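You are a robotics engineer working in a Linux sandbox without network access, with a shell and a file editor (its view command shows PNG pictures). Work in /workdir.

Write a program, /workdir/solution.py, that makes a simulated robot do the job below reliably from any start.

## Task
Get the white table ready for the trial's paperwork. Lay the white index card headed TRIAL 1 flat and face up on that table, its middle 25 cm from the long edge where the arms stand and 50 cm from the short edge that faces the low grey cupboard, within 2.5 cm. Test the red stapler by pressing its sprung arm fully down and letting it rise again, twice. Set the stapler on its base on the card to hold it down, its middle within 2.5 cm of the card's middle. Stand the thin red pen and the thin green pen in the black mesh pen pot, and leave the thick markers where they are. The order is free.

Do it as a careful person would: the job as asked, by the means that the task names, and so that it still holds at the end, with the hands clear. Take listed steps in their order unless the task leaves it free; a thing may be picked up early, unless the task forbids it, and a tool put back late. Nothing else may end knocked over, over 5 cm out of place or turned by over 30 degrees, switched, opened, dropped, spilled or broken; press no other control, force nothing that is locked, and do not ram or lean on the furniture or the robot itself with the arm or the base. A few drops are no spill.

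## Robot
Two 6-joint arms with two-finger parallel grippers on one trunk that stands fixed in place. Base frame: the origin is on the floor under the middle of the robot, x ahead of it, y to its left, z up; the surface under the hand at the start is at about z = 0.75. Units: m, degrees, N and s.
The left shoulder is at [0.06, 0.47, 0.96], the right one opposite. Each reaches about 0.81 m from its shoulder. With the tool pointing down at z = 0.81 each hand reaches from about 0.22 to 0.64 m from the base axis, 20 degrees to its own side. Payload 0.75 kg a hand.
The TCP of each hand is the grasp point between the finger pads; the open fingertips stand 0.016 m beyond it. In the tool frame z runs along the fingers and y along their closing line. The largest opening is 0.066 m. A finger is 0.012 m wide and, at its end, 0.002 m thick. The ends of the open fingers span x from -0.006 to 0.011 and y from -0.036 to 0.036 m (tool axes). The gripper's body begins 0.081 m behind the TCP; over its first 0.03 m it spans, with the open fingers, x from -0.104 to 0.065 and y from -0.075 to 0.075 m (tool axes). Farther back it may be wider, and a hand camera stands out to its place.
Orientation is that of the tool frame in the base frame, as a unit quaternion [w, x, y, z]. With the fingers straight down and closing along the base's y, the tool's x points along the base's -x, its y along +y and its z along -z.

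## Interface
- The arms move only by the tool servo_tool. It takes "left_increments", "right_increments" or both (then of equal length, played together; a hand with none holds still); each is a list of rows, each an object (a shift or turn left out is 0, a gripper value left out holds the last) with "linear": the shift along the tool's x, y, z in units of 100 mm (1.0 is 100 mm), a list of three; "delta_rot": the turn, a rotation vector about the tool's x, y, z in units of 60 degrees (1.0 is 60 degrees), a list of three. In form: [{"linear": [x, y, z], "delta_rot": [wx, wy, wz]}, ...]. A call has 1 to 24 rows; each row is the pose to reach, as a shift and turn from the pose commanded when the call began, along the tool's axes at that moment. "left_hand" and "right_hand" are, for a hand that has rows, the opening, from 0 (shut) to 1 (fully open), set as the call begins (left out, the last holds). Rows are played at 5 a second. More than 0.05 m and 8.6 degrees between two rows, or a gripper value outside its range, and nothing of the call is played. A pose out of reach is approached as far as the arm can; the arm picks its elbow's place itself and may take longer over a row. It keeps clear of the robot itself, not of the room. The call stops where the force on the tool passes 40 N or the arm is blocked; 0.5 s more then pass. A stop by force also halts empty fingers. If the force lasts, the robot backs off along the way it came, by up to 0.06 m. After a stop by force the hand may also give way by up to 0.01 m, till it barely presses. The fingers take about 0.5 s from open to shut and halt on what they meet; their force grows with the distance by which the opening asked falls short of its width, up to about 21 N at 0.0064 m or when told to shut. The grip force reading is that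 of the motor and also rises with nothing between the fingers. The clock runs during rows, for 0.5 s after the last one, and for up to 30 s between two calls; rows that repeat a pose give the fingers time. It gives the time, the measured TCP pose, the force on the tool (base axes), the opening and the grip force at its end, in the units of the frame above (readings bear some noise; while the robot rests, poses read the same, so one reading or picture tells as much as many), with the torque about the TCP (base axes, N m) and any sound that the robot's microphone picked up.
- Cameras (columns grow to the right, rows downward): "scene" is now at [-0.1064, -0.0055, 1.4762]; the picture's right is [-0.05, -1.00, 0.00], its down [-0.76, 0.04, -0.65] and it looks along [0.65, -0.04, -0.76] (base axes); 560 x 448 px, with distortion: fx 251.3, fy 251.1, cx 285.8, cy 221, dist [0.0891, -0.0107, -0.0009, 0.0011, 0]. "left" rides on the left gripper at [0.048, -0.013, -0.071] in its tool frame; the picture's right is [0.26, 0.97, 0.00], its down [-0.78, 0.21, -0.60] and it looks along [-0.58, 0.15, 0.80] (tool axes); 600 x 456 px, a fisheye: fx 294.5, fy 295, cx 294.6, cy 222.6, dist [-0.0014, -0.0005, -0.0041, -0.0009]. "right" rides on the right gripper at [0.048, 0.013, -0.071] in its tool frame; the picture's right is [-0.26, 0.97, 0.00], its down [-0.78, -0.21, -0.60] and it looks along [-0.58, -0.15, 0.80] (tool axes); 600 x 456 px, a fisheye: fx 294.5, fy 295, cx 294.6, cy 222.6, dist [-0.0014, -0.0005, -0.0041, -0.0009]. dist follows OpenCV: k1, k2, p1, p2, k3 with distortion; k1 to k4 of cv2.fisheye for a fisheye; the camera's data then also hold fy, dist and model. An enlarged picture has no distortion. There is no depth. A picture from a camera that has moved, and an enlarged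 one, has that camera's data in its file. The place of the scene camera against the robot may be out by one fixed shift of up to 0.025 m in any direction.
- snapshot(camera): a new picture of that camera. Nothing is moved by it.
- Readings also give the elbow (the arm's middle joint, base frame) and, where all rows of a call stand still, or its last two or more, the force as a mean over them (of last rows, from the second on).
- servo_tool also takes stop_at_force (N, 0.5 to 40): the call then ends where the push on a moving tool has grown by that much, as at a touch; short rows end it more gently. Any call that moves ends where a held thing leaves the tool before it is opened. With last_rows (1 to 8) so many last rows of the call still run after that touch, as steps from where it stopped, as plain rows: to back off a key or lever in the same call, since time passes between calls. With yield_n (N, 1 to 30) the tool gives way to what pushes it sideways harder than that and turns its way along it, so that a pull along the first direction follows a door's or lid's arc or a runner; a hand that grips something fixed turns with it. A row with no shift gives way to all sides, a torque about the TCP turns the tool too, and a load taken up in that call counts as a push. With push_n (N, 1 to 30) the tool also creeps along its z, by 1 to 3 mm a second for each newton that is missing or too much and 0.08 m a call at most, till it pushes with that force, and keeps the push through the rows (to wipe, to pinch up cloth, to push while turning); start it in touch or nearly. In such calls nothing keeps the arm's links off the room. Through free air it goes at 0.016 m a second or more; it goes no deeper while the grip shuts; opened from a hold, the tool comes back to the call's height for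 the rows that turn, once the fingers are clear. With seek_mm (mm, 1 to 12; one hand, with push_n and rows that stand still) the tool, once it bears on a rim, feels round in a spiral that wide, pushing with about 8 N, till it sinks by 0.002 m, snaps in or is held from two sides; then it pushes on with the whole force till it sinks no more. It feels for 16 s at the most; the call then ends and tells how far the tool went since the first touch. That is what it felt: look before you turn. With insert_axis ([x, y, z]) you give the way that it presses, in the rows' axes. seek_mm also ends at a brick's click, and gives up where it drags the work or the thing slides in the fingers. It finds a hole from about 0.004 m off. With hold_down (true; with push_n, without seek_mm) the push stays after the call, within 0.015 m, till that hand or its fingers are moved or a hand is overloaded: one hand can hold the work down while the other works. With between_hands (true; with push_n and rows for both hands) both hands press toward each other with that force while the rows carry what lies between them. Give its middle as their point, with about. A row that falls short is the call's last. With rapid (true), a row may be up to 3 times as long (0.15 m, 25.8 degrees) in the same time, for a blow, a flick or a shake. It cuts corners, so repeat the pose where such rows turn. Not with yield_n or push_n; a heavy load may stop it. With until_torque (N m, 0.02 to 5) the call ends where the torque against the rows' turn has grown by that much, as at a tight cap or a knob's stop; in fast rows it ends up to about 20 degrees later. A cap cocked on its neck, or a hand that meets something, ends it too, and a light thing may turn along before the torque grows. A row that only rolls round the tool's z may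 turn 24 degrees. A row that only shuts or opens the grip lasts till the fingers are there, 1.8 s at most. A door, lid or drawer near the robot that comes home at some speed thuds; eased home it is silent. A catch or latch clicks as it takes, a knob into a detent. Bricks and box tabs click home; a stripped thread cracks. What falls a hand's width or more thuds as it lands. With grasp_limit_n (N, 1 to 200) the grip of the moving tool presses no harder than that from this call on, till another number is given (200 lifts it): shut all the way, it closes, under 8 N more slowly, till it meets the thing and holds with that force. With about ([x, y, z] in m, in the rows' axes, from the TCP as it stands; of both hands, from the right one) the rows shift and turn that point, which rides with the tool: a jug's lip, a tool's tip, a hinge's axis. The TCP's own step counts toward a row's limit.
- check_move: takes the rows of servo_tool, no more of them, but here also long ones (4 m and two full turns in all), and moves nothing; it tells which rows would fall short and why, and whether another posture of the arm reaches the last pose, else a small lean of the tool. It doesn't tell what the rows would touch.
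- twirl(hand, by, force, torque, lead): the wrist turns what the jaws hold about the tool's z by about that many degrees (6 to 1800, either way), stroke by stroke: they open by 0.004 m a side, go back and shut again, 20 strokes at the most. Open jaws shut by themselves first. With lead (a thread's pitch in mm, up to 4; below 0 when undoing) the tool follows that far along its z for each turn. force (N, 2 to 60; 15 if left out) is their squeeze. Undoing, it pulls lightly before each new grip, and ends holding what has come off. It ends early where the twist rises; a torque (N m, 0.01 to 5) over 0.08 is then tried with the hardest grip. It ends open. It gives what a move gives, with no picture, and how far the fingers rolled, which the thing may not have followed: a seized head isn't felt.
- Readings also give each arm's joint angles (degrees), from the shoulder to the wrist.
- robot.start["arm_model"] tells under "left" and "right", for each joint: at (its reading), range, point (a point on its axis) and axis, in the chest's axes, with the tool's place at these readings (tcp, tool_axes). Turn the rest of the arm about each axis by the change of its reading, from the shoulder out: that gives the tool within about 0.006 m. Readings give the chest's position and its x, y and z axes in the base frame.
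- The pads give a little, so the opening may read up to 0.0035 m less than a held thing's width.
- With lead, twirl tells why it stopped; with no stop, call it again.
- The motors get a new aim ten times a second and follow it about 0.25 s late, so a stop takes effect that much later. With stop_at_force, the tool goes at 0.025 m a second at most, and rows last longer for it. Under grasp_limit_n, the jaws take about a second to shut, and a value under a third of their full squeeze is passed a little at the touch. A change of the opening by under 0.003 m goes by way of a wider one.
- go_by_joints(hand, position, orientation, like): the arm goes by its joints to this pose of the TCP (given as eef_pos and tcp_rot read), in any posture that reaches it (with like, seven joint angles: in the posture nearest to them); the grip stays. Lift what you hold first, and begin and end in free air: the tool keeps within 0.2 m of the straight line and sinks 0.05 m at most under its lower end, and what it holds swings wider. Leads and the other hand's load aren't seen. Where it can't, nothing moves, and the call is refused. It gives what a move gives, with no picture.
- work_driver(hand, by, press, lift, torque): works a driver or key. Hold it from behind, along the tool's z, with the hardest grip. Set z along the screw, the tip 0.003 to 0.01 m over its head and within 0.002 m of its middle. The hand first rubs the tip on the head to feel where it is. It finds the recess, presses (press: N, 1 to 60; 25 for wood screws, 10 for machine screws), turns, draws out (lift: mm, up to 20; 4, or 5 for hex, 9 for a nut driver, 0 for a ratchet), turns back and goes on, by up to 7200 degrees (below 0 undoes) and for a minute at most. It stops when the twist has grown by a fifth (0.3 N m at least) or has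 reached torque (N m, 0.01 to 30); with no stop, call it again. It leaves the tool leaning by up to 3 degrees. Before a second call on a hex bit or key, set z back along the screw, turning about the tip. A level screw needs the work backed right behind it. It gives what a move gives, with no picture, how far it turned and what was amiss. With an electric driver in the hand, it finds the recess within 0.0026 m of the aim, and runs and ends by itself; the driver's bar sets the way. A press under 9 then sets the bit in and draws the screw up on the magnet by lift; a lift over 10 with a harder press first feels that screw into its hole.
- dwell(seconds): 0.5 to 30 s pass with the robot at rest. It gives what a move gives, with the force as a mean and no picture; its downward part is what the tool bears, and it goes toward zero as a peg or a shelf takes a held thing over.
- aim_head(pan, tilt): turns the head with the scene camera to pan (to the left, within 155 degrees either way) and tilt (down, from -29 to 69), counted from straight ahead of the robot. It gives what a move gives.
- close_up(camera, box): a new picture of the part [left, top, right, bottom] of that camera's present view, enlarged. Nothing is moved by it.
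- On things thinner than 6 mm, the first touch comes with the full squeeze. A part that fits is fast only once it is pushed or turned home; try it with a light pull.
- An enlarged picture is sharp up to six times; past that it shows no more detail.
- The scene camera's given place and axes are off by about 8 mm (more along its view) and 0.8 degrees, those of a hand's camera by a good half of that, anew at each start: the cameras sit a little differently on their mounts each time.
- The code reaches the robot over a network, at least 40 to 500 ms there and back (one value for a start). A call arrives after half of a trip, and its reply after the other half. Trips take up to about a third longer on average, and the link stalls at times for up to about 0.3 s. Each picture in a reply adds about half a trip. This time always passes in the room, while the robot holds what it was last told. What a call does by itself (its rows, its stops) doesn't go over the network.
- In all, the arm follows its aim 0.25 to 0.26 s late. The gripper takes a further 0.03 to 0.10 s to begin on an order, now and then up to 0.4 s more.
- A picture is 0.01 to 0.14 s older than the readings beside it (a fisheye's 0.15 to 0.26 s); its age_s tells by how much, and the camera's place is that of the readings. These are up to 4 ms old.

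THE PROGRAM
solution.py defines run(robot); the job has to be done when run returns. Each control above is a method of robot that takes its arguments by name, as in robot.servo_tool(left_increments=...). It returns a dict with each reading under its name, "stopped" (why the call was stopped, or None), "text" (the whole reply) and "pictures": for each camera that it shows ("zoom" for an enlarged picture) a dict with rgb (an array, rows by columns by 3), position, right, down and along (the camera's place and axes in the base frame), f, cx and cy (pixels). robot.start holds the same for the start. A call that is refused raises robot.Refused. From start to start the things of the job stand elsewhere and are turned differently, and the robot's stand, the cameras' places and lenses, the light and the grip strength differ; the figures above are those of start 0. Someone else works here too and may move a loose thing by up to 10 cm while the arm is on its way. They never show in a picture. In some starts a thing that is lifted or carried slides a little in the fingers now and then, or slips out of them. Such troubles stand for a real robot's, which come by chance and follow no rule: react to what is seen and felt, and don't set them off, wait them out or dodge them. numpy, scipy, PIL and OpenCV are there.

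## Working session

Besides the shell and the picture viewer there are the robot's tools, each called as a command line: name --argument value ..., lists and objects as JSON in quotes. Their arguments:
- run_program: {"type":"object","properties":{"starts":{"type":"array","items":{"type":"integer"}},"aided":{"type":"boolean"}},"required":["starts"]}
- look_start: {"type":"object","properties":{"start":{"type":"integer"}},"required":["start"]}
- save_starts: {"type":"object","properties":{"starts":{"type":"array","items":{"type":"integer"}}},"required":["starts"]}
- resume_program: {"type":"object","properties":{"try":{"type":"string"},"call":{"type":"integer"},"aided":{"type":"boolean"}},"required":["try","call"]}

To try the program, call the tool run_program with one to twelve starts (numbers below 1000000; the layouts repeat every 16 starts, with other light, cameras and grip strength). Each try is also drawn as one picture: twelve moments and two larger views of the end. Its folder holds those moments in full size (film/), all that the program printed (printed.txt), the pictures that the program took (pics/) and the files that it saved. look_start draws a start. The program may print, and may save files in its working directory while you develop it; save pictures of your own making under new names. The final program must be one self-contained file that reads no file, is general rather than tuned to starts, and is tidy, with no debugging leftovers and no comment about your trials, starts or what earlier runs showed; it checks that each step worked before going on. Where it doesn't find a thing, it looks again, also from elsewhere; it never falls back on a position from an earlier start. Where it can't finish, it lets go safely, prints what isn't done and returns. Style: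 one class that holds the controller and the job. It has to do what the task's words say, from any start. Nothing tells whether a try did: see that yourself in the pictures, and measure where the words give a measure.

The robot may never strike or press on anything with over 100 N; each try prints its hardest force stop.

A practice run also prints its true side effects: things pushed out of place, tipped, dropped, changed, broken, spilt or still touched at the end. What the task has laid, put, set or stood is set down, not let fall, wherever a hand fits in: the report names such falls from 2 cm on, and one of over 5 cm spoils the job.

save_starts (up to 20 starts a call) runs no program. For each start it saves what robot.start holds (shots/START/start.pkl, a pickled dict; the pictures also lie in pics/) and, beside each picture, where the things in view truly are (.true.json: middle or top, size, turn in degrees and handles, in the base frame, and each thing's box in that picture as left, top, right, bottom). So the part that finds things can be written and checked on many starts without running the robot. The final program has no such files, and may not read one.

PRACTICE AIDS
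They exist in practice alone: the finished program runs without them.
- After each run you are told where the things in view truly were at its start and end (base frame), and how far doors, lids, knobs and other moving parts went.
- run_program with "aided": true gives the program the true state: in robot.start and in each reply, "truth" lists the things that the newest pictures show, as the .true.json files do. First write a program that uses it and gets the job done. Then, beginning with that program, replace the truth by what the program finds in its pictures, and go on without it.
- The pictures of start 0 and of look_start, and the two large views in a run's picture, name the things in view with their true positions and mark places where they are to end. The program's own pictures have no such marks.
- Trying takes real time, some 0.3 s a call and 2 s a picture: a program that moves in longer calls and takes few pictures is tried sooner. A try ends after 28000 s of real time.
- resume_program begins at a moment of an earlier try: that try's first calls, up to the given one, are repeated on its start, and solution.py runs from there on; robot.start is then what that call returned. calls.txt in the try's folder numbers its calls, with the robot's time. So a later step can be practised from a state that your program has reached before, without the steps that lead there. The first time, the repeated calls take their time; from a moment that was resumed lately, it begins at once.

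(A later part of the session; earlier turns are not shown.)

```bash
cd /workdir && cat src/f_job.py; cat dev/debug.py
```

```text
    # ------------------------------------------------------------------ taking and setting down

    def approach(self, plan, name):
        """Goes to the plan's first pose, looks at the thing from there and goes on to the second."""
        self.attempt = plan
        self.travel(plan.hand, plan.joints)
        self.move(plan.hand, plan.poses[:1], 0.03, FULL_OPENING)
        self.confirm(plan.hand, name)
        self.move(plan.hand, plan.poses[1:2], opening=plan.opening)

    def touch_table(self, hand, pose):
        self.move(hand, [shifted(pose, 0.014 * UP)], 0.01)
        if not self.feel_down(hand, TABLE_Z - 0.015):
            raise RuntimeError("the table was not felt")

    def take(self, plan, name):
        hand, grasp = plan.hand, plan.poses[2]
        self.approach(plan, name)
        if name in PEN_COLOURS:
            self.touch_table(hand, grasp)
            self.ease_off(hand)
        else:
            self.check_in_place(name)
            self.move(hand, [grasp], 0.01)
        self.check_in_place(name)
        self.grip(hand, 0.0)
        least, most = (0.004, 0.016) if name in PEN_COLOURS else (0.02, 0.045)
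        if not least < self.opening(hand) < most:
            self.grip(hand, plan.opening)
            raise RuntimeError(f"the fingers missed the {NAMES[name]}")
        shape = (placed(self.things[name], PEN_SHAPE) - grasp[0]) @ grasp[1] * [1, 0, 1]
        self.held = Record(name=name, hand=hand, plan=plan, shape=shape, rest=self.pose(hand), width=self.opening(hand))

    def still_holds(self):
        return self.opening(self.held.hand) > self.held.width / 2

    def check_hold(self):
        if not self.still_holds():
            raise RuntimeError(f"the {NAMES[self.held.name]} slipped out of the fingers")

    def plan_carry(self, name, targets):
        """Takes a long thing across its width and carries it level, as low as the way allows."""
        thing, plans = self.things[name], []
        shape, grips, openings = ((PEN_SHAPE, grid((0, -0.025, 0.025, -0.045, 0.045), [0], [0.003]), [PEN_OPENING, 0.024]) if name in PEN_COLOURS
                                  else (STAPLER_SHAPE, grid((0, -0.02, 0.02), [0], [0.016]), [FULL_OPENING, 0.056, 0.048]))
        for target, height in product(targets, (0.03, 0.08, 0.16)):
            swing = wrapped(2 * (target.yaw - thing.yaw)) / 2
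            ends = [(thing.at + height * UP, about_z(thing.yaw)), (target.at + height * UP, about_z(thing.yaw + swing))]
            if not (self.is_clear(self.swept(shape, ends), name) and self.is_clear(placed(target, shape), name)):
                continue
            for hand, grip, opening, end, pitch, roll in product(HANDS, grips, openings, (0, 180),
                                                                 (0, 12, 22, 32, 40, -12, -22), (0, -8, 8)):
                up, over = (tips_at(at + turned @ grip, turned @ tool_axes(end, pitch, roll)) for at, turned in ends)
                grasp, down = shifted(up, -height * UP), shifted(over, -height * UP)
                cost = (target.cost + 30 * height + abs(grip[0]) / 0.01 + ((openings[0] - opening) / 0.008) ** 2
                        + (pitch / 30) ** 2 + (roll / 5) ** 2)
                plans.append(Record(hand=hand, opening=opening, cost=cost, poses=[
                    self.look_out(grasp, thing.at + grip[2] * UP), shifted(grasp, 0.05 * UP), grasp, up, over, down]))
        return self.cheapest(plans, name)

    def carry(self, plan, name):
        hand, (grasp, up, over, down) = plan.hand, plan.poses[2:]
        self.take(plan, name)
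        offset = self.held.rest[0] - grasp[0]
        for _ in range(3):
            if self.pose(hand)[0][2] < up[0][2] + offset[2] - 0.008:
                self.move(hand, [shifted(up, offset)], 0.01)
        self.check_hold()
        self.move(hand, [shifted(over, offset[2] * UP)], 0.015)
        self.check_hold()
        self.set_down(shifted(down, offset[2] * UP))

    def set_down(self, pose):
        hand, opening = self.held.hand, self.held.plan.opening
        self.move(hand, [shifted(pose, 0.01 * UP)], 0.01)
        if self.feel_down(hand, tips_of(pose)[2] + 0.005):
            self.ease_off(hand)
        self.grip(hand, opening)
        self.held = None
        self.move(hand, [shifted(self.pose(hand), 0.06 * UP)], 0.01)

    def let_go(self):
        """Sets down what is still held after a mishap: on the spot if it is low, else where it came from."""
        if self.held is not None and self.still_holds():
            hand, plan, rest = self.held.hand, self.held.plan, self.held.rest
            place, axes = self.pose(hand)
            if place[2] < rest[0][2] + 0.035:
                rest = at_height(place, rest[0][2]), axes
            else:
                self.rise(hand, TRAVEL_Z + 0.06)
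                self.travel(hand, plan.joints)
                self.move(hand, plan.poses[:2])
            self.set_down(rest)
        self.held = None

    # ------------------------------------------------------------------ the pens

    def plan_insertion(self, hand, lean, way):
        """How to stand a pen in the pot that was gripped at a lean, its foot ahead of the tool or behind it."""
        pot, plans = self.things["pot"], []
        foot = FINGERTIP + tool_axes(0, way * lean).T @ heading(0) * way * (PEN_LENGTH / 2 + PEN_GRIP)
        others = np.vstack([pot.at - UP] + [pen.line for pen in self.standing.values()])
        spots = [pot.at] + [pot.at + 0.014 * heading(yaw) for yaw in range(0, 360, 30)]
        spot = max(spots, key=lambda spot: min(gap_between(np.linspace(spot, spot + PEN_LENGTH * UP), others), 0.02))
        for yaw, tilt in product(range(0, 360, 15), (0, 8, 16)):
            axes = tool_axes(yaw, way * (lean + tilt - 90))
            floor = spot + POT_FLOOR * UP + heading(yaw) * way * np.tan(np.radians(tilt)) * POT_HEIGHT / 3
            down = floor - axes @ foot, axes
            gap = gap_between(self.swept(self.hand_shape(PEN_OPENING), [down]), others)
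            over = shifted(down, (POT_HEIGHT + 0.07) * UP)
            hidden = self.hidden_share(hand, over, np.linspace(tips_of(over), over[0] + axes @ foot, 8)[3:])
            plans.append(Record(hand=hand, poses=[over, down], foot=foot, opening=PEN_OPENING,
                                cost=(tilt / 10) ** 2 + max(0.02 - gap, 0) / 0.01 + 3 * hidden))
        return self.cheapest(plans, "pot")

    def plan_pick(self, colour, pen, insertions):
        """A grip near one end of a pen that suits one of the insertions, if it can be with the point down."""
        plans, least = [], min(insertion.cost for insertion in insertions.values())
        for (hand, lean, way), insertion in insertions.items():
            for end, skew, roll in product((0, 180), (0, -12, 12, -25, 25), (0, -8, 8, -14, 14)):
                spot = pen.at - PEN_GRIP * heading(pen.yaw + end) + 0.003 * UP
                grasp = tips_at(spot, tool_axes(pen.yaw + end + skew + 90 * (1 - way), way * lean, roll))
                cost = insertion.cost - least + end / 180 + (42 - lean) / 40 + (skew / 12) ** 2 + (roll / 5) ** 2
                plans.append(Record(hand=hand, opening=PEN_OPENING, lean=lean, way=way, point_down=end == 0, cost=cost,
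                                    poses=[self.look_out(grasp, pen.at), shifted(grasp, 0.04 * UP), grasp]))
        return self.cheapest(plans, colour)

    def pot_pen(self, colour):
        pen, _ = self.locate(colour), self.locate("pot")
        leans = (42, 1), (30, 1), (15, 1), (30, -1), (15, -1), (0, -1)
        insertions = {(hand, *lean): self.plan_insertion(hand, *lean) for hand, lean in product(HANDS, leans)}
        insertions = {grip: insertion for grip, insertion in insertions.items() if insertion is not None}
        if not insertions:
            raise RuntimeError("the pen pot is out of reach")
        plan = self.plan_pick(colour, pen, insertions)
        relay = self.plan_relay(colour, insertions) if plan is None or plan.cost > EASY_COST else None
        if relay is not None and (plan is None or plan.cost > relay.cost + EASY_COST):
            self.carry(relay, colour)
        elif plan is not None:
            self.take(plan, colour)
            self.move(plan.hand, [plan.poses[1], self.above(plan.hand, plan.poses[1])])
            self.insert_pen(plan, colour)
        else:
            raise RuntimeError(f"no way was found to bring the {NAMES[colour]} to the pot")

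    def insert_pen(self, plan, colour):
        hand = plan.hand
        if not any(self.lower_into_pot(plan, colour) for _ in range(3)):
            raise RuntimeError("the pen pot keeps moving")
        self.check_hold()
        self.put_in.add(colour)
        self.grip(hand, PEN_OPENING)
        self.held = None
        place, axes = self.pose(hand)
        back = place - 0.03 * axes[:, 2] + 0.025 * UP, axes
        self.move(hand, [back, self.above(hand, back, TRAVEL_Z + 0.04)], 0.012)

    def lower_into_pot(self, plan, colour):
        """Brings the held pen's foot down onto the pot's floor, unless the pot is moved meanwhile."""
        hand, insertion = plan.hand, self.plan_insertion(plan.hand, plan.lean, plan.way)
        if insertion is None:
            raise RuntimeError("the pen pot is out of reach with this grip")
        over, down = insertion.poses
        self.check_hold()
        self.travel(hand, insertion.joints)
        self.move(hand, [shifted(over, -0.025 * UP)], 0.01)
        self.check_hold()
        if self.follow_pot() > 0.008:
            return False
        place, axes = self.pose(hand)
        foot = place + axes @ insertion.foot
        seen = self.find_hanging_pen(colour, (place, axes), foot, plan.point_down)
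        if seen is None or seen[2] > foot[2] + 0.015:
            raise RuntimeError(f"the {NAMES[colour]} does not hang in the fingers as it should")
        down = shifted(down, at_height(foot - seen, max(foot[2] - seen[2], 0)))
        self.move(hand, [shifted(down, (POT_HEIGHT + 0.03) * UP), shifted(down, 0.012 * UP)], 0.01)
        self.feel_down(hand, tips_of(down)[2] - 0.002)
        if self.follow_pot() > 0.03:
            self.move(hand, [over], 0.015)
            return False
        return True

    def plan_relay(self, colour, insertions):
        """How to lay a pen down where, and turned so that, it is easily taken to the pot."""
        pen, card = self.things[colour], self.things["card"]
        if self.plan_carry(colour, [Record(at=pen.at, yaw=pen.yaw, cost=0)]) is None:
            return None
        spots = grid(np.arange(0.29, 0.52, 0.04), np.arange(-0.34, 0.35, 0.04), [TABLE_Z])
        targets = [Record(at=at, yaw=pen.yaw + swing, cost=0) for at, swing in product(spots, range(-90, 91, 30))
                   if any(apart(at, SHOULDER[hand]) < 0.56 for hand, _, _ in insertions)]
        for target in sorted(targets, key=lambda target: apart(target.at, pen.at) + askew(target.yaw, pen.yaw) / 1500):
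            bed = placed(target, grid(np.linspace(-0.085, 0.085, 9), (-0.02, 0, 0.02), [PEN_RADIUS]))
            if bed[:, 0].min() < DECK_X + 0.04 or not self.is_clear(bed, colour) or card and self.on_card(card, bed).any():
                continue
            onward = self.plan_pick(colour, target, insertions)
            plan = self.plan_carry(colour, [target]) if onward is not None and onward.cost < EASY_COST - 1.5 else None
            if plan is not None:
                return plan
        return None

    # ------------------------------------------------------------------ the stapler and the card

    def test_stapler(self):
        """Presses the sprung arm to its stop and lets it rise; a press counts if it was on the arm's front."""
        stapler, plans, stops = self.locate("stapler"), [], []
        thumb = placed(stapler, STAPLER_THUMB)
        for hand, yaw, pitch in product(HANDS, range(0, 360, 15), (0, 10, 18, 26, 34)):
            top = tips_at(thumb, tool_axes(stapler.yaw + yaw, pitch))
            plans.append(Record(hand=hand, opening=0.01, cost=(pitch / 20) ** 2 + askew(yaw, 0) / 90, poses=[
                self.look_out(top, stapler.at + 0.04 * UP, 0.05), shifted(top, 0.03 * UP),
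                shifted(top, 0.006 * UP), shifted(top, -STAPLER_STROKE * UP)]))
        plan = self.cheapest(plans, "stapler")
        if plan is None:
            raise RuntimeError("the stapler is out of reach")
        hand, bottom = plan.hand, thumb[2] - STAPLER_STROKE
        self.approach(plan, "stapler")
        self.check_in_place("stapler")
        for _ in range(2 - self.presses):
            self.move(hand, plan.poses[1:3], 0.01)
            at_stop = self.feel_down(hand, bottom - 0.014, firmness=2) and self.tips(hand)[2] < bottom + 0.012
            spot = self.tips(hand)
            self.move(hand, [shifted(plan.poses[1], 0.015 * UP)], 0.01)
            if not at_stop:
                break
            stops.append(spot)
        self.park(hand)
        stapler = self.find("stapler", self.glance(stapler.at)) or stapler
        self.presses += sum(apart(spot, placed(stapler, STAPLER_THUMB)) < 0.022 for spot in stops)

    def move_stapler(self, targets):
        self.locate("stapler")
        plan = self.plan_carry("stapler", targets)
        if plan is None:
            raise RuntimeError("no way was found to carry the stapler")
        self.carry(plan, "stapler")

    def weigh_card_down(self):
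        """Across the card, the stapler leaves most of the ruled lines in view."""
        card = self.things["card"]
        self.move_stapler([Record(at=card.at, yaw=card.yaw + skew, cost=abs(skew) / 10)
                           for skew in (0, 20, -20, 45, -45, 90)])

    @staticmethod
    def on_card(card, points, margin=0.0):
        return (abs(seen_from(card, points)[..., :2]) < np.array(CARD_SIZE) / 2 + margin).all(-1)

    def card_stops(self, card, handled=None):
        """Places to which the card can slide straight, and from there straight on to its goal."""
        sheet, axes = grid(*(np.linspace(-size / 2, size / 2, 7) for size in CARD_SIZE), [0.002]), about_z(card.yaw)
        spread = np.linspace(-0.12, 0.12, 7)
        stops = [*np.linspace(self.goal, card.at, 4)[:-1], *((card.at + self.goal) / 2 + grid(spread, spread, [0]))]
        ways = [self.swept(sheet, [(card.at, axes), (stop, axes), (self.goal, axes)])[1:] for stop in stops]
        return [stop for stop, way in zip(stops, ways) if self.is_clear(way[way[..., 0] > DECK_X + 0.01], handled)]

    def clear_way(self, card):
        """Sets the stapler down beyond the card's goal."""
        stapler, stops = self.things["stapler"], self.card_stops(card, "stapler")
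        if not stops:
            raise RuntimeError("the card's way is blocked")
        way = np.linspace([card.at, stops[0]], [stops[0], self.goal], 10).reshape(-1, 3)
        targets = [Record(at=self.goal + shift, yaw=0.0, cost=10 * apart(self.goal + shift, stapler.at))
                   for shift in grid((-0.08, 0, 0.06), (-0.19, -0.15, 0.15, 0.19), [0])]
        self.move_stapler([target for target in targets if gap_between(placed(target, PEN_SHAPE), way) > 0.11])

    def slide_card(self):
        """Draws the card over the table under two spread fingertips."""
        card, plans = self.locate("card"), []
        stops = self.card_stops(card)
        if not stops:
            self.clear_way(card)
            return
        stops.sort(key=lambda stop: apart(stop, card.at) + 2 * apart(stop, self.goal))
        for stop, hand, yaw, pitch, x in product(stops[:6], HANDS, range(0, 360, 15), (0, 12, 22, 32, -12, -22), (0, 0.02, -0.02)):
            axes, spot = tool_axes(yaw, pitch), placed(card, (x, 0, 0.003))
            if self.on_card(card, spot + np.outer([-0.022, 0.022], axes[:, 1]), -0.012).all():
                touch = tips_at(spot, axes)
                cost = min(100 * apart(stop, self.goal), 5) + (pitch / 30) ** 2 + abs(x) / 0.02
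                plans.append(Record(hand=hand, opening=0.04, cost=cost, poses=[
                    self.look_out(touch, card.at), shifted(touch, 0.04 * UP), touch, shifted(touch, stop - card.at)]))
        plan = self.cheapest(plans, "card")
        if plan is None:
            raise RuntimeError("no way was found to slide the card")
        hand, (touch, end) = plan.hand, plan.poses[2:]
        self.approach(plan, "card")
        self.touch_table(hand, touch)
        trail, target = self.trail(hand), self.tips(hand) + end[0] - touch[0]
        for remaining in range(int(apart(end[0], touch[0]) / 0.04) + 2, 0, -1):
            shift = (target - self.tips(hand)) / max(remaining - 1, 1)
            self.nudge(hand, at_height(shift, np.clip(self.trail(hand) - trail, -0.003, 0.003)))
        self.ease_off(hand)
        self.move(hand, [shifted(self.pose(hand), 0.04 * UP)], 0.01)

    # ------------------------------------------------------------------ the job

    def missing_steps(self):
        """What the last survey leaves to be done, each with the way to do it if it can be done yet."""
        steps = {f"stand the {NAMES[colour]} in the pot": partial(self.pot_pen, colour)
                 for colour in PEN_COLOURS if colour not in self.standing}
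        if self.presses < 2:
            steps["press the stapler twice"] = self.test_stapler
        card, stapler = self.things["card"], self.things["stapler"]
        weighted = None not in (card, stapler) and apart(card.at, stapler.at) < 0.016
        laid = card is not None and apart(card.at, self.goal) < (0.017 if weighted else 0.009)
        if not laid:
            steps["lay the card in its place"] = self.slide_card
        if not weighted:
            near = card is not None and apart(card.at, self.goal) < 0.025
            steps["set the stapler on the card"] = self.weigh_card_down if near else None
        return steps

    def run(self):
        """A step that doesn't come off in three tries lets the others go first, which may make room for it."""
        tries = Counter()
        for _ in range(6 * MOST_TRIES):
            name, self.attempt = None, None
            try:
                self.let_go()
                if self.goal is None:
                    self.calibrate()
                self.survey()
                steps = {name: step for name, step in self.missing_steps().items() if step and tries[name] < MOST_TRIES}
                if not steps:
                    break
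                name = min(steps, key=lambda name: tries[name] // 3)
                tries[name] += 1
                steps[name]()
            except LookupError as trouble:
                print(f"Not found: {trouble}")
                tries[name] += MOST_TRIES // 2
            except (RuntimeError, self.robot.Refused) as trouble:
                print(f"Looking again: {trouble}")
                self.failures += [self.attempt] if self.attempt else []
        for name in self.missing_steps():
            print(f"Not done: {name}")


def run(robot):
    TableSetter(robot).run()


# ---------------------------------------------------------------- development logging
import sys, pickle, time, traceback
np.set_printoptions(precision=3, suppress=True, linewidth=220)
def _short(v):
    if isinstance(v, Record):
        d = vars(v)
        if 'seen' in d or 'rgb' in d: return '<chart>'
        return '{' + ' '.join(f'{k}={_short(x)}' for k, x in d.items() if k not in ('poses', 'foot', 'plan', 'line')) + '}'
    if isinstance(v, float): return f'{v:.3f}'
    if isinstance(v, np.ndarray): return str(v) if v.size <= 8 else '<arr>'
    if isinstance(v, (list, tuple, dict)) or callable(v): return '..'
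    return str(v)
class _Proxy:
    def __init__(s, robot, out):
        s.r, s.out, s.start, s.Refused, s.log, s.n, s.job, s.truth = robot, out, robot.start, robot.Refused, [('start', {}, robot.start, None)], 0, None, {}
        s.note_truth(robot.start)
    def note_truth(s, r):
        pens = [t for t in r.get('truth') or [] if t['name'] == 'pen']
        for t in r.get('truth') or []:
            n = {'pen pot': 'pot', 'trial card': 'card'}.get(t['name'], t['name'])
            if n == 'pen':
                if len(pens) == 2: n = 'red' if t is pens[0] else 'green'
                elif 'red' in s.truth and 'green' in s.truth: n = min(('red', 'green'), key=lambda c: np.linalg.norm(np.subtract(s.truth[c]['centre'], t['centre'])))
                else: n = 'red' if t['centre'][0] + t['centre'][1] > .4 else 'green'
            old = s.truth.get(n)
            if n == 'stapler arm':
                if old is None or abs(old['now'] - t['now']) > .4: print('        ~ arm', t['now'], file=s.out); s.truth[n] = t
            elif n in ('red', 'green', 'pot', 'card', 'stapler'):
                if old is None or np.linalg.norm(np.subtract(old['centre'], t['centre'])) > .0015 or abs(old.get('tilt', 0) - t.get('tilt', 0)) > 1:
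                    print('        ~', n, t['centre'], t.get('yaw'), 'tilt', t.get('tilt'), t.get('foot_top_z'), file=s.out); s.truth[n] = t
            else: s.truth[n] = t
    def __getattr__(s, name):
        def call(**k):
            try: r = getattr(s.r, name)(**k)
            except s.Refused as e:
                print('   REFUSED', name, e, file=s.out); raise
            s.n += 1; j = s.job
            s.log.append((name, {a: b for a, b in k.items() if 'incr' not in a}, r, dict(err={'scene': j.head_error.copy()}, arm={c: e.copy() for c, e in j.arm_error.items()}, goal=j.goal, things=dict(j.things), put_in=set(j.put_in), truth=dict(s.truth), stack=list(_stack))))
            h = k.get('hand') or ('left' if 'left_increments' in k else 'right' if 'right_increments' in k else None)
            if h:
                keep, j.reading = j.reading, r
                heard = [l for l in r['text'].split('\n') if 'heard' in l or 'short' in l]
                print(f"   #{s.n} {r['time']:.0f}s {_stack[-1] if _stack else name} {h[0]} tips", (j.tips(h) * 1000).round(1), 'F', r[h + '_wrist_force'], 'w', r[h + '_grip_width'], 'q', j.joints(h).round().astype(int) if name != 'servo_tool' else '', r['stopped'] or '', *heard, file=s.out)
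                j.reading = keep
            elif r.get('pictures'): print(f'   #{s.n} pic', *r['pictures'], file=s.out)
            s.note_truth(r)
            return r
        return call
_stack = []
def run(robot):
    out = open('out.txt', 'w'); proxy = _Proxy(robot, out); t0 = time.process_time()
    def trace(name, quiet=False):
        if not hasattr(TableSetter, name): return
        f = getattr(TableSetter, name)
        def g(self, *a, **k):
            if not quiet: print('>', name, *map(_short, a), file=out)
            _stack.append(name); t = time.process_time()
            try: r = f(self, *a, **k)
            except (RuntimeError, LookupError) as e:
                print('!', name, e, file=out); raise
            finally: _stack.pop()
            if name == 'move': print('        move err', ((self.pose(a[0])[0] - a[1][-1][0]) * 1000).round(1), 'lag', self.lag[a[0]].ravel().round(1), file=out)
            elif name == 'find':
                T = proxy.truth.get(a[0].split()[0])
                print('   find', a[0], _stack[-1], 'eye', a[1].eye[2].round(2), _short(r), '' if r is None or T is None else f"ERR {((r.at - T['centre'])[:2] * 1000).round(1)} {wrapped(r.yaw - (T.get('yaw') or 0)):.0f}", file=out)
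            elif name == 'calibrate':
                T = proxy.truth.get('work table')
                print('   cal', (self.head_error * 1000).round(1), '\n   arm', {h: np.r_[e[:6], e[6:] * 1000].round(1) for h, e in self.arm_error.items()}, '\n   res', getattr(self, 'residuals', np.zeros(0)).round(1), '\n   goal', self.goal, '' if T is None else f"GOALERR {((self.goal - T['top'])[:2] + [.01, .31]) * 1000}", file=out)
            elif name == 'find_hanging_pen':
                T = proxy.truth.get(a[0]); hang = getattr(self, 'hang', None); mid = a[2] + (tips_of(a[1]) - a[2]) / np.linalg.norm(tips_of(a[1]) - a[2]) * PEN_LENGTH / 2
                print('   hang', None if r is None else ((r - a[2]) * 1000).round(1), '' if hang is None else f'fit {hang[0]:.2f} {hang[1]}', '' if T is None or hang is None else f"TRUE-plan {((T['centre'] - mid) * 1000).round(1)} TRUE-seen {((T['centre'] - hang[2]) * 1000).round(1)} {T.get('foot_top_z')}", file=out)
            elif not quiet and (r is not None or name.startswith('plan')): print('<', name, _short(r), f'{time.process_time() - t:.1f}s', file=out)
            return r
        setattr(TableSetter, name, g)
    for n in 'calibrate survey pot_pen plan_relay approach test_stapler weigh_card_down clear_way slide_card carry set_down feel_down ease_off insert_pen lower_into_pot follow_pot check_in_place find_standing_pen find_hanging_pen'.split(): trace(n)
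    for n in 'move nudge grip swing find confirm locate let_go'.split(): trace(n, True)
    job = TableSetter(proxy); proxy.job = job
    try: job.run()
    except Exception:
        traceback.print_exc(file=out); print(traceback.format_exc()[-400:])
    finally:
        print('cpu', time.process_time() - t0, file=out); out.close(); pickle.dump(proxy.log, open('log.pkl', 'wb'))
```

```bash
cd /workdir && ls runs | tail -14; cat dev/sec.sh; R=$(ls -d runs/015_*37*); echo $R; grep -v 'move err' $R/out.txt | awk '/> pot_pen green/{c++} c>=1' | cut -c1-200 | head -170
```

```text
014_start30
014_start31
015_start28
015_start32
015_start33
015_start34
015_start35
015_start36
015_start37
015_start38
015_start39
015_start40
015_start41
015_start42
#!/bin/bash
# sec.sh RUN PATTERN NTH [lines]: the nth section that begins with "> PATTERN", up to the next survey
awk -v p="^> $2" -v n=${3:-1} '$0~p{c++; if(c==n)on=1} on&&/^> survey/{exit} on' /workdir/runs/$1/out.txt | grep -vE 'standing|pic (zoom|scene)|^> (carry|feel_down|insert_pen|ease_off|find_hang)' | sed 's/ lag .*//; s/ q  *$//; s/  */ /g; s/ tips//' | cut -c1-170 | head -${4:-70}
runs/015_start37
> pot_pen green
> plan_relay green ..
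< plan_relay {hand=left opening=0.036 cost=10.306 joints=[ 63.311  34.817  60.713  20.241  72.061 -39.792]} 3.2s
> approach {hand=left opening=0.036 lean=42 way=1 point_down=False cost=5.709 joints=[ 59.417  27.91   79.308  42.153  52.838 -73.337]} green
   #122 166s swing l tips [257.2 -70.1 934.7] F [-8.1, 15.1, -0.4] w 0.036 q [ 59  28  80  42  53 -73] 
   #123 168s move l tips [250.  -72.6 823.4] F [2.6, -2.0, 4.3] w 0.066 q  
   #124 pic zoom
   find green confirm eye 1.47 {at=[ 0.231 -0.119  0.75 ] yaw=79.644 score=0.971} ERR [-1.9 -1.7] 1
   #125 170s move l tips [239.7 -75.2 791.2] F [2.7, -1.9, 3.9] w 0.036 q  
   #126 171s move l tips [237.9 -73.3 765.4] F [-1.4, 3.2, 5.6] w 0.036 q  
> feel_down left 0.735
   #127 172s nudge l tips [237.9 -73.3 762.7] F [-0.3, 2.1, 5.0] w 0.036 q  
   #128 174s nudge l tips [237.8 -73.1 759.5] F [0.7, 1.8, 5.3] w 0.036 q  
   #129 175s nudge l tips [237.6 -73.  756.8] F [-0.3, 2.1, 5.2] w 0.036 q  
   #130 176s nudge l tips [237.1 -72.9 754.3] F [-0.4, 3.1, 5.9] w 0.036 q  
   #131 177s nudge l tips [237.5 -73.6 754.2] F [-2.5, 9.6, 10.4] w 0.0354 q  
< feel_down True 0.0s
> ease_off left
   #132 178s ease_off l tips [237.6 -73.5 754.2] F [4.8, -8.0, -3.8] w 0.036 q  
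> check_in_place green
   #133 pic zoom
   #134 180s grip l tips [237.6 -73.3 754.2] F [1.0, -2.7, -0.4] w 0.0078 q  
        ~ green [0.22, -0.115, 0.756] 67.0 tilt 3 [0.749, 0.763]
   #135 183s move l tips [240.5 -75.7 947.9] F [-1.1, 0.7, -7.9] w 0.0 q   heard: thud
        ~ green [0.231, -0.101, 0.763] -77.0 tilt 21 [0.752, 0.773]
> insert_pen {hand=left opening=0.036 lean=42 way=1 point_down=False cost=5.709 joints=[ 59.417  27.91   79.308  42.153  52.838 -73.337]} green
> lower_into_pot {hand=left opening=0.036 lean=42 way=1 point_down=False cost=5.709 joints=[ 59.417  27.91   79.308  42.153  52.838 -73.337]} green
! lower_into_pot the green pen slipped out of the fingers
! insert_pen the green pen slipped out of the fingers
! pot_pen the green pen slipped out of the fingers
> survey
   #136 184s swing l tips [241.9 -74.5 952.8] F [-2.3, 5.4, 1.4] w 0.0 q [ 61  25  82  42  51 -72] stopped (left hand): the held thing left the tool; the commanded pose is now the measured one
        ~ green [0.23, -0.101, 0.755] -76.0 tilt 18 [0.749, 0.762]
! swing stopped (left hand): the held thing left the tool; the commanded pose is now the measured one
! survey stopped (left hand): the held thing left the tool; the commanded pose is now the measured one
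> survey
   #137 186s swing l tips [ 263.6  465.9 1125.2] F [8.5, -1.0, 7.8] w 0.0 q [  0 -34 105   0 100   0] 
   #138 pic scene
   #139 pic zoom
   #140 pic zoom
   #141 pic zoom
   find pot survey eye 1.47 {at=[0.62 0.29 0.75] yaw=0.000 score=0.87185305} ERR [ 1.3 -1.9] -134
   find stapler survey eye 1.47 {at=[ 0.633 -0.14   0.75 ] yaw=-0.124 score=0.893} ERR [ 2.8 -2.6] -0
   find card survey eye 1.47 {at=[0.335 0.098 0.75 ] yaw=-0.800 score=1.107} ERR [ 1.5 -3.1] -91
   find red survey eye 1.47 None 
   find green survey eye 1.47 {at=[ 0.231 -0.104  0.75 ] yaw=-77.657 score=0.854} ERR [ 1.4 -3.4] -2
   #142 pic zoom
> find_standing_pen <chart> red {at=[0.62 0.29 0.75] yaw=0.000 score=0.87185305}
< find_standing_pen {score=0.74348897} 0.1s
> pot_pen green
> plan_relay green ..
< plan_relay {hand=right opening=0.036 cost=7.832 joints=[ 45.632   0.561 112.195  25.393  63.558 -65.875]} 2.6s
> carry {hand=right opening=0.036 cost=7.832 joints=[ 45.632   0.561 112.195  25.393  63.558 -65.875]} green
> approach {hand=right opening=0.036 cost=7.832 joints=[ 45.632   0.561 112.195  25.393  63.558 -65.875]} green
   #143 197s swing r tips [ 247.1 -163.   941.3] F [1.6, 0.8, 6.3] w 0.0656 q [ 45   1 112  25  64 -66] 
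   #144 198s move r tips [ 254.2 -159.5  822.4] F [1.1, 2.6, 5.8] w 0.0656 q  
   #145 pic zoom
   find green confirm eye 1.47 {at=[ 0.232 -0.105  0.75 ] yaw=-77.569 score=0.853} ERR [ 1.5 -4.1] -2
   #146 200s move r tips [ 237.7 -128.   803.9] F [-5.9, -8.3, 3.5] w 0.0357 q  
   #147 202s move r tips [ 236.1 -130.4  766.9] F [2.1, 1.3, 4.9] w 0.0357 q  
> feel_down right 0.735
   #148 203s nudge r tips [ 235.1 -130.1  764.5] F [0.1, 0.3, 6.4] w 0.0357 q  
   #149 204s nudge r tips [ 235.4 -130.   762.7] F [1.4, 0.9, 5.7] w 0.0357 q  
   #150 205s nudge r tips [ 235.  -130.2  761.7] F [2.1, 1.3, 4.9] w 0.0357 q  
   #151 206s nudge r tips [ 235.1 -130.2  759. ] F [2.6, 1.0, 5.7] w 0.0357 q  
   #152 207s nudge r tips [ 234.5 -130.6  757.2] F [0.5, 0.4, 5.8] w 0.0357 q  
   #153 208s nudge r tips [ 234.6 -130.5  755.4] F [0.9, -2.3, 6.2] w 0.0357 q  
   #154 209s nudge r tips [ 234.7 -130.6  754.8] F [-1.1, -2.7, 9.2] w 0.0354 q  
   #155 210s nudge r tips [ 235.1 -130.5  754.7] F [-0.9, -4.5, 12.6] w 0.035 q  
< feel_down True 0.0s
> ease_off right
   #156 212s ease_off r tips [ 234.9 -130.5  754.7] F [3.3, 2.1, 2.2] w 0.035 q  
> check_in_place green
   #157 pic zoom
   #158 214s grip r tips [ 235.3 -130.4  754.7] F [0.8, 0.8, 0.3] w 0.0085 q  
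        ~ green [0.227, -0.101, 0.756] -77.0 tilt 19 [0.749, 0.763]
   #159 216s move r tips [ 235.7 -129.1  786.1] F [5.1, 7.3, -9.2] w 0.0085 q  
        ~ green [0.228, -0.1, 0.788] -77.0 tilt 19 [0.78, 0.795]
   #160 220s move r tips [380.7  12.4 765.6] F [14.8, 16.6, -7.7] w 0.0 q  stopped in row 17 (right hand): the held thing left the tool; the commanded pose is now the measured one
        ~ card [0.335, 0.103, 0.751] 90.0 tilt 0 [0.75, 0.752]
        ~ green [0.34, 0.003, 0.755] -91.0 tilt 36 [0.745, 0.765]
! move stopped in row 17 (right hand): the held thing left the tool; the commanded pose is now the measured one
! carry stopped in row 17 (right hand): the held thing left the tool; the commanded pose is now the measured one
! pot_pen stopped in row 17 (right hand): the held thing left the tool; the commanded pose is now the measured one
> survey
   #161 222s move r tips [381.   10.2 965.5] F [-0.9, -0.2, -7.4] w 0.0 q  
   #162 224s swing r tips [ 246.2 -470.3 1125.4] F [8.0, 2.3, 6.5] w 0.0 q [  0 -34 105   0 100   0] 
   #163 pic scene
   #164 pic zoom
   #165 pic zoom
   #166 pic zoom
   find pot survey eye 1.47 {at=[0.62 0.29 0.75] yaw=0.000 score=0.87050694} ERR [ 1.5 -1.9] -134
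   find stapler survey eye 1.47 {at=[ 0.633 -0.139  0.75 ] yaw=-0.009 score=0.898} ERR [ 3.  -2.5] -0
   find card survey eye 1.47 {at=[0.336 0.103 0.75 ] yaw=0.400 score=1.032} ERR [1.3 0.3] -90
   find red survey eye 1.47 None 
   find green survey eye 1.47 {at=[0.341 0.001 0.75 ] yaw=-92.318 score=0.973} ERR [ 1.1 -2.5] -1
   #167 pic zoom
> find_standing_pen <chart> red {at=[0.62 0.29 0.75] yaw=0.000 score=0.87050694}
< find_standing_pen {score=0.74436617} 0.1s
> pot_pen green
> approach {hand=left opening=0.036 lean=30 way=1 point_down=True cost=2.082 joints=[ 46.572  15.196  94.466  27.157  51.686 -59.275]} green
   #168 232s swing l tips [349.4  65.3 935.6] F [-10.0, 10.8, -0.7] w 0.0 q [ 46  15  95  27  52 -59] 
   #169 234s move l tips [342.1  62.8 822.9] F [1.8, -1.8, 5.3] w 0.0656 q  
   #170 pic zoom
   find green confirm eye 1.47 {at=[0.341 0.    0.75 ] yaw=-92.746 score=0.968} ERR [ 1.4 -2.7] -2
   #171 236s move l tips [343.1  45.1 792.6] F [-8.3, 10.8, 4.9] w 0.0357 q  
   #172 237s move l tips [343.1  45.1 767.1] F [3.6, -1.7, 5.1] w 0.0357 q  
> feel_down left 0.735
   #173 238s nudge l tips [342.5  45.6 763. ] F [1.3, 1.1, 6.0] w 0.0357 q  
   #174 239s nudge l tips [342.6  45.2 760.6] F [3.0, -0.4, 5.9] w 0.0357 q  
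   #175 240s nudge l tips [342.   45.9 756.6] F [-1.2, 2.1, 4.7] w 0.0357 q  
   #176 242s nudge l tips [342.5  45.  755.5] F [-2.1, 3.4, 8.2] w 0.0357 q  
   #177 242s nudge l tips [342.6  44.1 755.3] F [-4.5, 6.4, 12.2] w 0.0357 q  
< feel_down True 0.0s
> ease_off left
   #178 244s ease_off l tips [343.   44.  755.6] F [-2.7, 3.0, 0.0] w 0.0357 q  
        ~ card [0.336, 0.101, 0.751] 90.0 tilt 0 [0.75, 0.752]
        ~ green [0.34, 0.001, 0.755] -91.0 tilt 36 [0.746, 0.765]
> check_in_place green
   #179 pic zoom
   #180 246s grip l tips [343.6  44.3 755.6] F [-2.5, 1.7, 0.2] w 0.0116 q  
        ~ card [0.329, 0.102, 0.751] 92.0 tilt 0 [0.75, 0.753]
        ~ green [0.342, 0.001, 0.756] -92.0 tilt 28 [0.746, 0.765]
   #181 249s move l tips [344.4  43.8 945.4] F [-0.5, -0.4, -9.3] w 0.0116 q  
        ~ green [0.343, 0.0, 0.945] -92.0 tilt 28 [0.936, 0.955]
> insert_pen {hand=left opening=0.036 lean=30 way=1 point_down=True cost=2.082 joints=[ 46.572  15.196  94.466  27.157  51.686 -59.275]} green
> lower_into_pot {hand=left opening=0.036 lean=30 way=1 point_down=True cost=2.082 joints=[ 46.572  15.196  94.466  27.157  51.686 -59.275]} green
   REFUSED go_by_joints it found no way there; nothing moved
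   #182 254s swing l tips [519.9 156.4 986.5] F [5.1, -3.0, 2.7] w 0.0116 q  
        ~ green [0.557, 0.171, 0.958] 10.0 tilt 47 [0.91, 1.006]
   #183 258s swing l tips [ 616.4  291.8 1016.7] F [12.9, -1.1, 0.5] w 0.0116 q  
        ~ green [0.613, 0.298, 0.968] -97.0 tilt 91 [0.897, 1.039]
   #184 259s move l tips [ 607.7  297.7 1016.4] F [17.1, -0.9, -0.9] w 0.0116 q  
        ~ green [0.605, 0.304, 0.967] -38.0 tilt 92 [0.896, 1.039]
> follow_pot
   #185 pic zoom
   find pot follow_pot eye 1.47 {at=[0.621 0.291 0.75 ] yaw=0.000 score=0.85980564} ERR [ 1.7 -1.4] -134
> check_in_place pot <chart>
< follow_pot 0.001 0.1s
> find_hanging_pen green .. [0.608 0.298 0.902] True
   #186 pic zoom
   hang [ 3.   3.7 -8.9] fit 1.21 [ 0.004  0.009  0.025 -0.025] TRUE-plan [-3.   6.3 -6.4] TRUE-seen [-3.4  2.5  2.5] [0.896, 1.039]
   #187 264s move l tips [605.8 293.4 890.1] F [3.2, 0.1, 5.1] w 0.0116 q  
        ~ green [0.603, 0.3, 0.841] -37.0 tilt 92 [0.77, 0.912]
> feel_down left 0.876
   #188 265s nudge l tips [605.8 293.5 886.7] F [2.6, 0.7, 5.0] w 0.0116 q  
        ~ green [0.603, 0.3, 0.838] -38.0 tilt 92 [0.767, 0.909]
   #189 266s nudge l tips [605.7 293.6 884.4] F [2.3, -0.2, 5.7] w 0.0116 q  
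        ~ green [0.603, 0.3, 0.835] -38.0 tilt 92 [0.764, 0.907]
   #190 267s nudge l tips [606.  293.6 880.4] F [3.0, -0.6, 4.6] w 0.0116 q  
        ~ green [0.603, 0.3, 0.832] -38.0 tilt 92 [0.76, 0.903]
   #191 268s nudge l tips [606.1 293.6 877.8] F [3.0, 0.9, 4.9] w 0.0116 q  
        ~ green [0.603, 0.299, 0.829] -38.0 tilt 92 [0.758, 0.9]
   #192 269s nudge l tips [606.1 293.4 875.3] F [2.1, 0.1, 5.8] w 0.0116 q  
        ~ green [0.603, 0.299, 0.826] -37.0 tilt 92 [0.755, 0.898]
< feel_down False 0.0s
> follow_pot
   #193 pic zoom
   find pot follow_pot eye 1.47 {at=[0.621 0.29  0.75 ] yaw=0.000 score=0.66236943} ERR [ 2.  -2.3] -134
> check_in_place pot <chart>
< follow_pot 0.001 0.3s
< lower_into_pot True 0.9s
   #194 271s grip l tips [603.9 292.3 872.9] F [-5.6, -0.6, 3.8] w 0.0357 q  
        ~ green [0.595, 0.302, 0.824] -26.0 tilt 96 [0.753, 0.896]
   #195 274s move l tips [586.5 312.9 996.6] F [1.1, -1.0, -9.2] w 0.0357 q  
> survey
   #196 277s swing l tips [ 263.1  466.4 1124.8] F [7.6, 0.1, 6.6] w 0.0357 q [  0 -34 105   0 100   0] 
   #197 pic scene
   #198 pic zoom
   #199 pic zoom
```

```bash
cd /workdir && ls runs/015_start37; cat runs/015_start37/printed.txt; cat dev/dig.py; cat > dev/gr.py <<'E'
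import sys,glob,re
for d in sorted(sum([glob.glob('/workdir/runs/'+g) for g in sys.argv[1:]],[])):
    try: L=open(d+'/out.txt').read().split('\n')
    except Exception: continue
    cur=None
    for i,l in enumerate(L):
        if l.startswith('> approach') and (l.endswith('red') or l.endswith('green') or (l.endswith('stapler') and 'opening=0.010' not in l)):
            cur=dict(p=re.sub(r'joints=.*\]|opening=|hand=','',l[11:]),w=None,ev=[],z=None)
        elif cur is not None:
            m=re.search(r'#\d+ \d+s (\w+) \w tips \[(.*?)\].* w ([\d.]+)',l)
            if m and m.group(1)=='grip' and cur['w'] is None: cur['w']=float(m.group(3)); cur['z']=m.group(2); cur['last']=cur['w']
            elif m and cur['w'] is not None and m.group(1)!='grip' and cur['last']>0.003 and cur['last']<0.034+0.02*('stapler' in cur['p']):
                w=float(m.group(3))
                if abs(w-cur['last'])>0.0004: cur['ev'].append(f'{m.group(1)}:{w}')
                cur['last']=w
            elif m and cur['w'] is not None: cur['last']=0
            if 'heard' in l: cur['ev'].append(l.split('heard')[1])
            if l.startswith('> survey'):
                if cur['w'] is not None: print(d.split('/')[-1],cur['p'],cur['w'],cur['ev'] or '')
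                cur=None
E
python3 dev/gr.py '013_*' '014_*' '015_*' | grep -v stapler
```

```text
calls.txt
film
film.png
log.pkl
out.txt
pics
printed.txt
solution.py
Looking again: the green pen slipped out of the fingers
Looking again: stopped (left hand): the held thing left the tool; the commanded pose is now the measured one
Looking again: stopped in row 17 (right hand): the held thing left the tool; the commanded pose is now the measured one
import re,sys,glob
for f in sorted(sum((glob.glob(f'/workdir/runs/{a}/out.txt') for a in sys.argv[1:]),[]),key=lambda f:int(re.search(r'start(\d+)',f)[1])):
    print('==',f.split('/')[-2]); L=open(f).read().split('\n'); peak=0
    for i,l in enumerate(L):
        s=re.sub(r' +',' ',l)
        m=re.match(r'> approach \{hand=(\w).*? (.*) joints=.*\} (\w+)',l)
        if m: print(' ',m[3],m[1],re.sub(r'opening=\S+ ?|point_','',m[2]),end=';')
        elif l.startswith('   hang'): print('\n    ',re.sub(r'\[[^\]]*\] TRUE-plan','TRUE-plan',s))
        elif l.startswith('!') and not L[i-1].startswith('!'):
            print('\n    ',s,*[re.sub(r'\{.*score=|\}| +',' ',x)[6:] for x in L[i-4:i] if x.startswith('   find') and 'confirm' in l])
        elif 'REFUSED' in l or 'Traceback' in l or 'left the tool' in l: print('\n    ',s[:150])
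        m=re.search(r' F \[(.*?)\]',l)
        if m: peak=max(peak,sum(x*x for x in eval(m[1]))**.5)
    print(f'\n   peak {peak:.0f} N',L[-2])
013_start16 {left 0.036 lean=42 way=1 point_down=True cost=1.256 } red 0.0112 
013_start16 {left 0.036 lean=15 way=1 point_down=True cost=2.707 } green 0.0 
013_start16 {left 0.036 lean=0 way=-1 point_down=False cost=9.869 } green 0.0079 
013_start17 {left 0.036 lean=30 way=1 point_down=False cost=2.063 } red 0.0079 
013_start17 {left 0.036 lean=42 way=1 point_down=False cost=1.901 } green 0.0077 
013_start19 {left 0.036 lean=0 way=-1 point_down=True cost=1.125 } red 0.0 
013_start19 {left 0.036 lean=0 way=-1 point_down=True cost=2.239 } red 0.0113 
013_start19 {right 0.036 cost=0.693 } green 0.0087 
013_start19 {left 0.036 lean=30 way=1 point_down=True cost=1.204 } green 0.0108 
013_start20 {left 0.036 lean=15 way=1 point_down=False cost=2.888 } red 0.008 
013_start20 {right 0.036 cost=0.658 } green 0.0 
013_start20 {left 0.036 lean=42 way=1 point_down=False cost=4.514 } green 0.0078 
013_start21 {left 0.036 lean=42 way=1 point_down=False cost=4.093 } red 0.0 
013_start21 {left 0.036 lean=15 way=1 point_down=False cost=3.473 } red 0.0083 
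013_start21 {left 0.036 lean=42 way=1 point_down=False cost=4.780 } green 0.008 
013_start22 {left 0.036 lean=42 way=1 point_down=False cost=2.509 } red 0.0079 
013_start22 {left 0.036 lean=42 way=1 point_down=False cost=1.943 } green 0.0079 
014_start18 {left 0.036 lean=15 way=1 point_down=True cost=1.287 } red 0.011 
014_start18 {right 0.036 cost=0.684 } green 0.0087 
014_start18 {left 0.036 lean=42 way=1 point_down=False cost=1.871 } green 0.0 
014_start18 {left 0.036 lean=42 way=1 point_down=False cost=2.486 } green 0.008 
014_start23 {left 0.036 lean=15 way=-1 point_down=False cost=2.190 } red 0.0078 
014_start23 {right 0.036 cost=0.670 } green 0.0087 
014_start23 {left 0.036 lean=42 way=1 point_down=False cost=1.945 } green 0.0078 
014_start24 {left 0.036 lean=15 way=1 point_down=True cost=6.779 } red 0.0 
014_start24 {left 0.036 lean=0 way=-1 point_down=False cost=6.615 } red 0.0076 
014_start24 {left 0.036 lean=42 way=1 point_down=True cost=2.262 } green 0.0108 
014_start25 {left 0.036 lean=30 way=1 point_down=True cost=1.610 } red 0.0107 
014_start25 {right 0.036 cost=0.935 } green 0.0087 
014_start25 {left 0.036 lean=15 way=1 point_down=True cost=3.110 } green 0.011 
014_start26 {left 0.036 lean=0 way=-1 point_down=True cost=1.142 } red 0.0 
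014_start26 {left 0.036 lean=0 way=-1 point_down=True cost=1.124 } red 0.0086 
014_start26 {right 0.036 cost=1.075 } green 0.0086 
014_start26 {left 0.036 lean=30 way=-1 point_down=False cost=2.512 } green 0.0077 
014_start27 {left 0.036 lean=30 way=1 point_down=False cost=3.506 } red 0.0081 
014_start27 {right 0.036 cost=1.615 } green 0.0 
014_start27 {right 0.036 cost=1.497 } green 0.0089 
014_start27 {left 0.036 lean=0 way=-1 point_down=True cost=2.091 } green 0.0106 
014_start28 {left 0.036 lean=42 way=1 point_down=False cost=2.184 } red 0.0081 
014_start28 {left 0.036 lean=42 way=1 point_down=False cost=4.314 } green 0.0088 
014_start29 {left 0.036 lean=30 way=1 point_down=True cost=7.380 } red 0.0089 
014_start29 {right 0.036 cost=0.621 } green 0.0085 
014_start29 {left 0.036 lean=15 way=1 point_down=True cost=2.269 } green 0.0085 
014_start30 {left 0.036 lean=15 way=1 point_down=True cost=1.709 } red 0.011 
014_start30 {right 0.036 cost=1.149 } green 0.0087 
014_start30 {left 0.036 lean=15 way=1 point_down=False cost=1.970 } green 0.008 
014_start31 {left 0.036 lean=15 way=1 point_down=True cost=1.430 } red 0.0084 ['nudge:0.0088']
014_start31 {right 0.036 cost=0.771 } green 0.0088 
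014_start31 {left 0.036 lean=42 way=1 point_down=True cost=1.113 } green 0.0108 
015_start28 {left 0.036 lean=42 way=1 point_down=False cost=2.181 } red 0.008 
015_start28 {left 0.036 lean=42 way=1 point_down=False cost=3.953 } green 0.008 
015_start32 {left 0.036 lean=42 way=1 point_down=True cost=2.057 } red 0.0108 ['move:0.0087']
015_start32 {left 0.036 lean=15 way=1 point_down=True cost=3.057 } green 0.0089 
015_start33 {left 0.036 lean=42 way=1 point_down=False cost=3.327 } red 0.0082 
015_start33 {left 0.036 lean=0 way=-1 point_down=True cost=1.755 } green 0.0105 
015_start34 {left 0.036 lean=42 way=1 point_down=True cost=0.979 } red 0.0109 ['move:0.0']
015_start34 {left 0.036 lean=30 way=-1 point_down=True cost=1.040 } red 0.0115 
015_start34 {right 0.036 cost=0.983 } green 0.009 
015_start34 {left 0.036 lean=42 way=1 point_down=False cost=1.879 } green 0.008 
015_start35 {left 0.036 lean=0 way=-1 point_down=True cost=1.125 } red 0.0111 
015_start35 {right 0.036 cost=0.993 } green 0.0087 
015_start35 {left 0.036 lean=30 way=1 point_down=True cost=1.259 } green 0.0109 
015_start36 {left 0.036 lean=15 way=1 point_down=False cost=2.895 } red 0.0081 
015_start36 {right 0.036 cost=1.267 } green 0.0086 
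015_start36 {left 0.036 lean=0 way=-1 point_down=True cost=2.401 } green 0.0111 
015_start37 {left 0.036 lean=42 way=1 point_down=False cost=4.098 } red 0.0082 
015_start37 {left 0.036 lean=42 way=1 point_down=False cost=5.709 } green 0.0078 ['move:0.0', ': thud']
015_start37 {right 0.036 cost=7.832 } green 0.0085 ['move:0.0']
015_start37 {left 0.036 lean=30 way=1 point_down=True cost=2.082 } green 0.0116 
015_start38 {left 0.036 lean=42 way=1 point_down=False cost=5.784 } red 0.0077 
015_start38 {left 0.036 lean=42 way=1 point_down=False cost=1.940 } green 0.0077 
015_start39 {left 0.036 lean=15 way=-1 point_down=False cost=2.184 } red 0.008 
015_start39 {right 0.036 cost=0.972 } green 0.0087 
015_start39 {left 0.036 lean=42 way=1 point_down=False cost=1.936 } green 0.008 
015_start40 {left 0.036 lean=15 way=1 point_down=True cost=6.581 } red 0.0087 
015_start40 {left 0.036 lean=42 way=1 point_down=True cost=2.968 } green 0.0106 
015_start41 {left 0.036 lean=42 way=1 point_down=True cost=1.626 } red 0.0109 
015_start41 {right 0.036 cost=1.303 } green 0.0086 
015_start41 {left 0.036 lean=42 way=1 point_down=True cost=1.995 } green 0.0109 
015_start42 {left 0.036 lean=15 way=-1 point_down=True cost=1.463 } red 0.0087 
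015_start42 {right 0.036 cost=1.373 } green 0.0087 
015_start42 {left 0.036 lean=42 way=1 point_down=False cost=2.024 } green 0.0078 
```

```bash
cd /workdir && grep -l -E 'left the tool|slipped' runs/*/out.txt runs/*/printed.txt | cut -d/ -f2 | sort -u | while read r; do echo "$r: $(grep -hE 'left the tool|slipped' runs/$r/printed.txt | cut -c1-110 | tr '\n' '|')"; done; python3 dev/gr.py '012_*' '013_*' '014_*' '015_*' | grep stapler | awk '{print $1,$2,$3,$4,$7,$8,$9,$10}' | tr '\n' ';'
```

```text
008_start10: 
008_start3: 
012_start9: Looking again: stopped in row 10 (left hand): the held thing left the tool; the commanded pose is now the meas|
015_start34: Looking again: stopped in row 4 (left hand): the held thing left the tool; the commanded pose is now the measu|
015_start37: Looking again: the green pen slipped out of the fingers|Looking again: stopped (left hand): the held thing left the tool; the commanded pose is now the measured one|Looking again: stopped in row 17 (right hand): the held thing left the tool; the commanded pose is now the mea|
012_start11 {right 0.066 cost=1.731 0.0308   ;012_start12 {right 0.066 cost=3.253 0.0301   ;012_start13 {right 0.066 cost=1.091 0.0302   ;012_start14 {right 0.066 cost=4.046 0.0297   ;012_start15 {right 0.066 cost=6.335 0.0296   ;012_start4 {right 0.066 cost=1.821 0.0303 ['move:0.0297']  ;012_start5 {right 0.066 cost=3.744 0.0305   ;012_start8 {right 0.066 cost=1.215 0.0299   ;012_start9 {right 0.066 cost=5.443 0.0307   ;013_start16 {right 0.066 cost=1.912 0.0302   ;013_start17 {right 0.066 cost=7.235 0.0302   ;013_start19 {right 0.066 cost=2.002 0.0299   ;013_start20 {right 0.066 cost=1.946 0.0317 ['move:0.0336']  ;013_start20 {left 0.066 cost=3.241 0.0299   ;013_start20 {left 0.066 cost=2.048 0.0301   ;013_start21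 {right 0.066 cost=3.725 0.031   ;013_start22 {right 0.066 cost=1.922 0.0296   ;014_start18 {right 0.066 cost=3.523 0.03   ;014_start23 {right 0.066 cost=2.813 0.0306   ;014_start24 {right 0.066 cost=1.147 0.0292   ;014_start25 {right 0.066 cost=5.588 0.0307   ;014_start26 {right 0.066 cost=1.098 0.0307   ;014_start27 {right 0.066 cost=1.767 0.0304   ;014_start28 {right 0.066 cost=2.915 0.0301   ;014_start29 {right 0.066 cost=1.081 0.0293   ;014_start30 {right 0.066 cost=4.400 0.0296   ;014_start31 {right 0.066 cost=5.888 0.0304   ;015_start28 {right 0.066 cost=3.687 0.03   ;015_start32 {right 0.066 cost=2.409 0.0296   ;015_start33 {right 0.066 cost=7.118 0.0298   ;015_start34 {right 0.066 cost=3.699 0.0298   ;015_start35 {right 0.066 cost=2.200 0.0302   ;015_start36 {right 0.066 cost=2.285 0.0311   ;015_start37 {right 0.066 cost=4.041 0.0309   ;015_start38 {right 0.066 cost=2.205 0.0307   ;015_start39 {right 0.066 cost=3.763 0.03   ;015_start40 {right 0.066 cost=1.464 0.0302   ;015_start41 {right 0.066 cost=5.715 0.0302   ;015_start42 {right 0.066 cost=1.421 0.0306   ;
```

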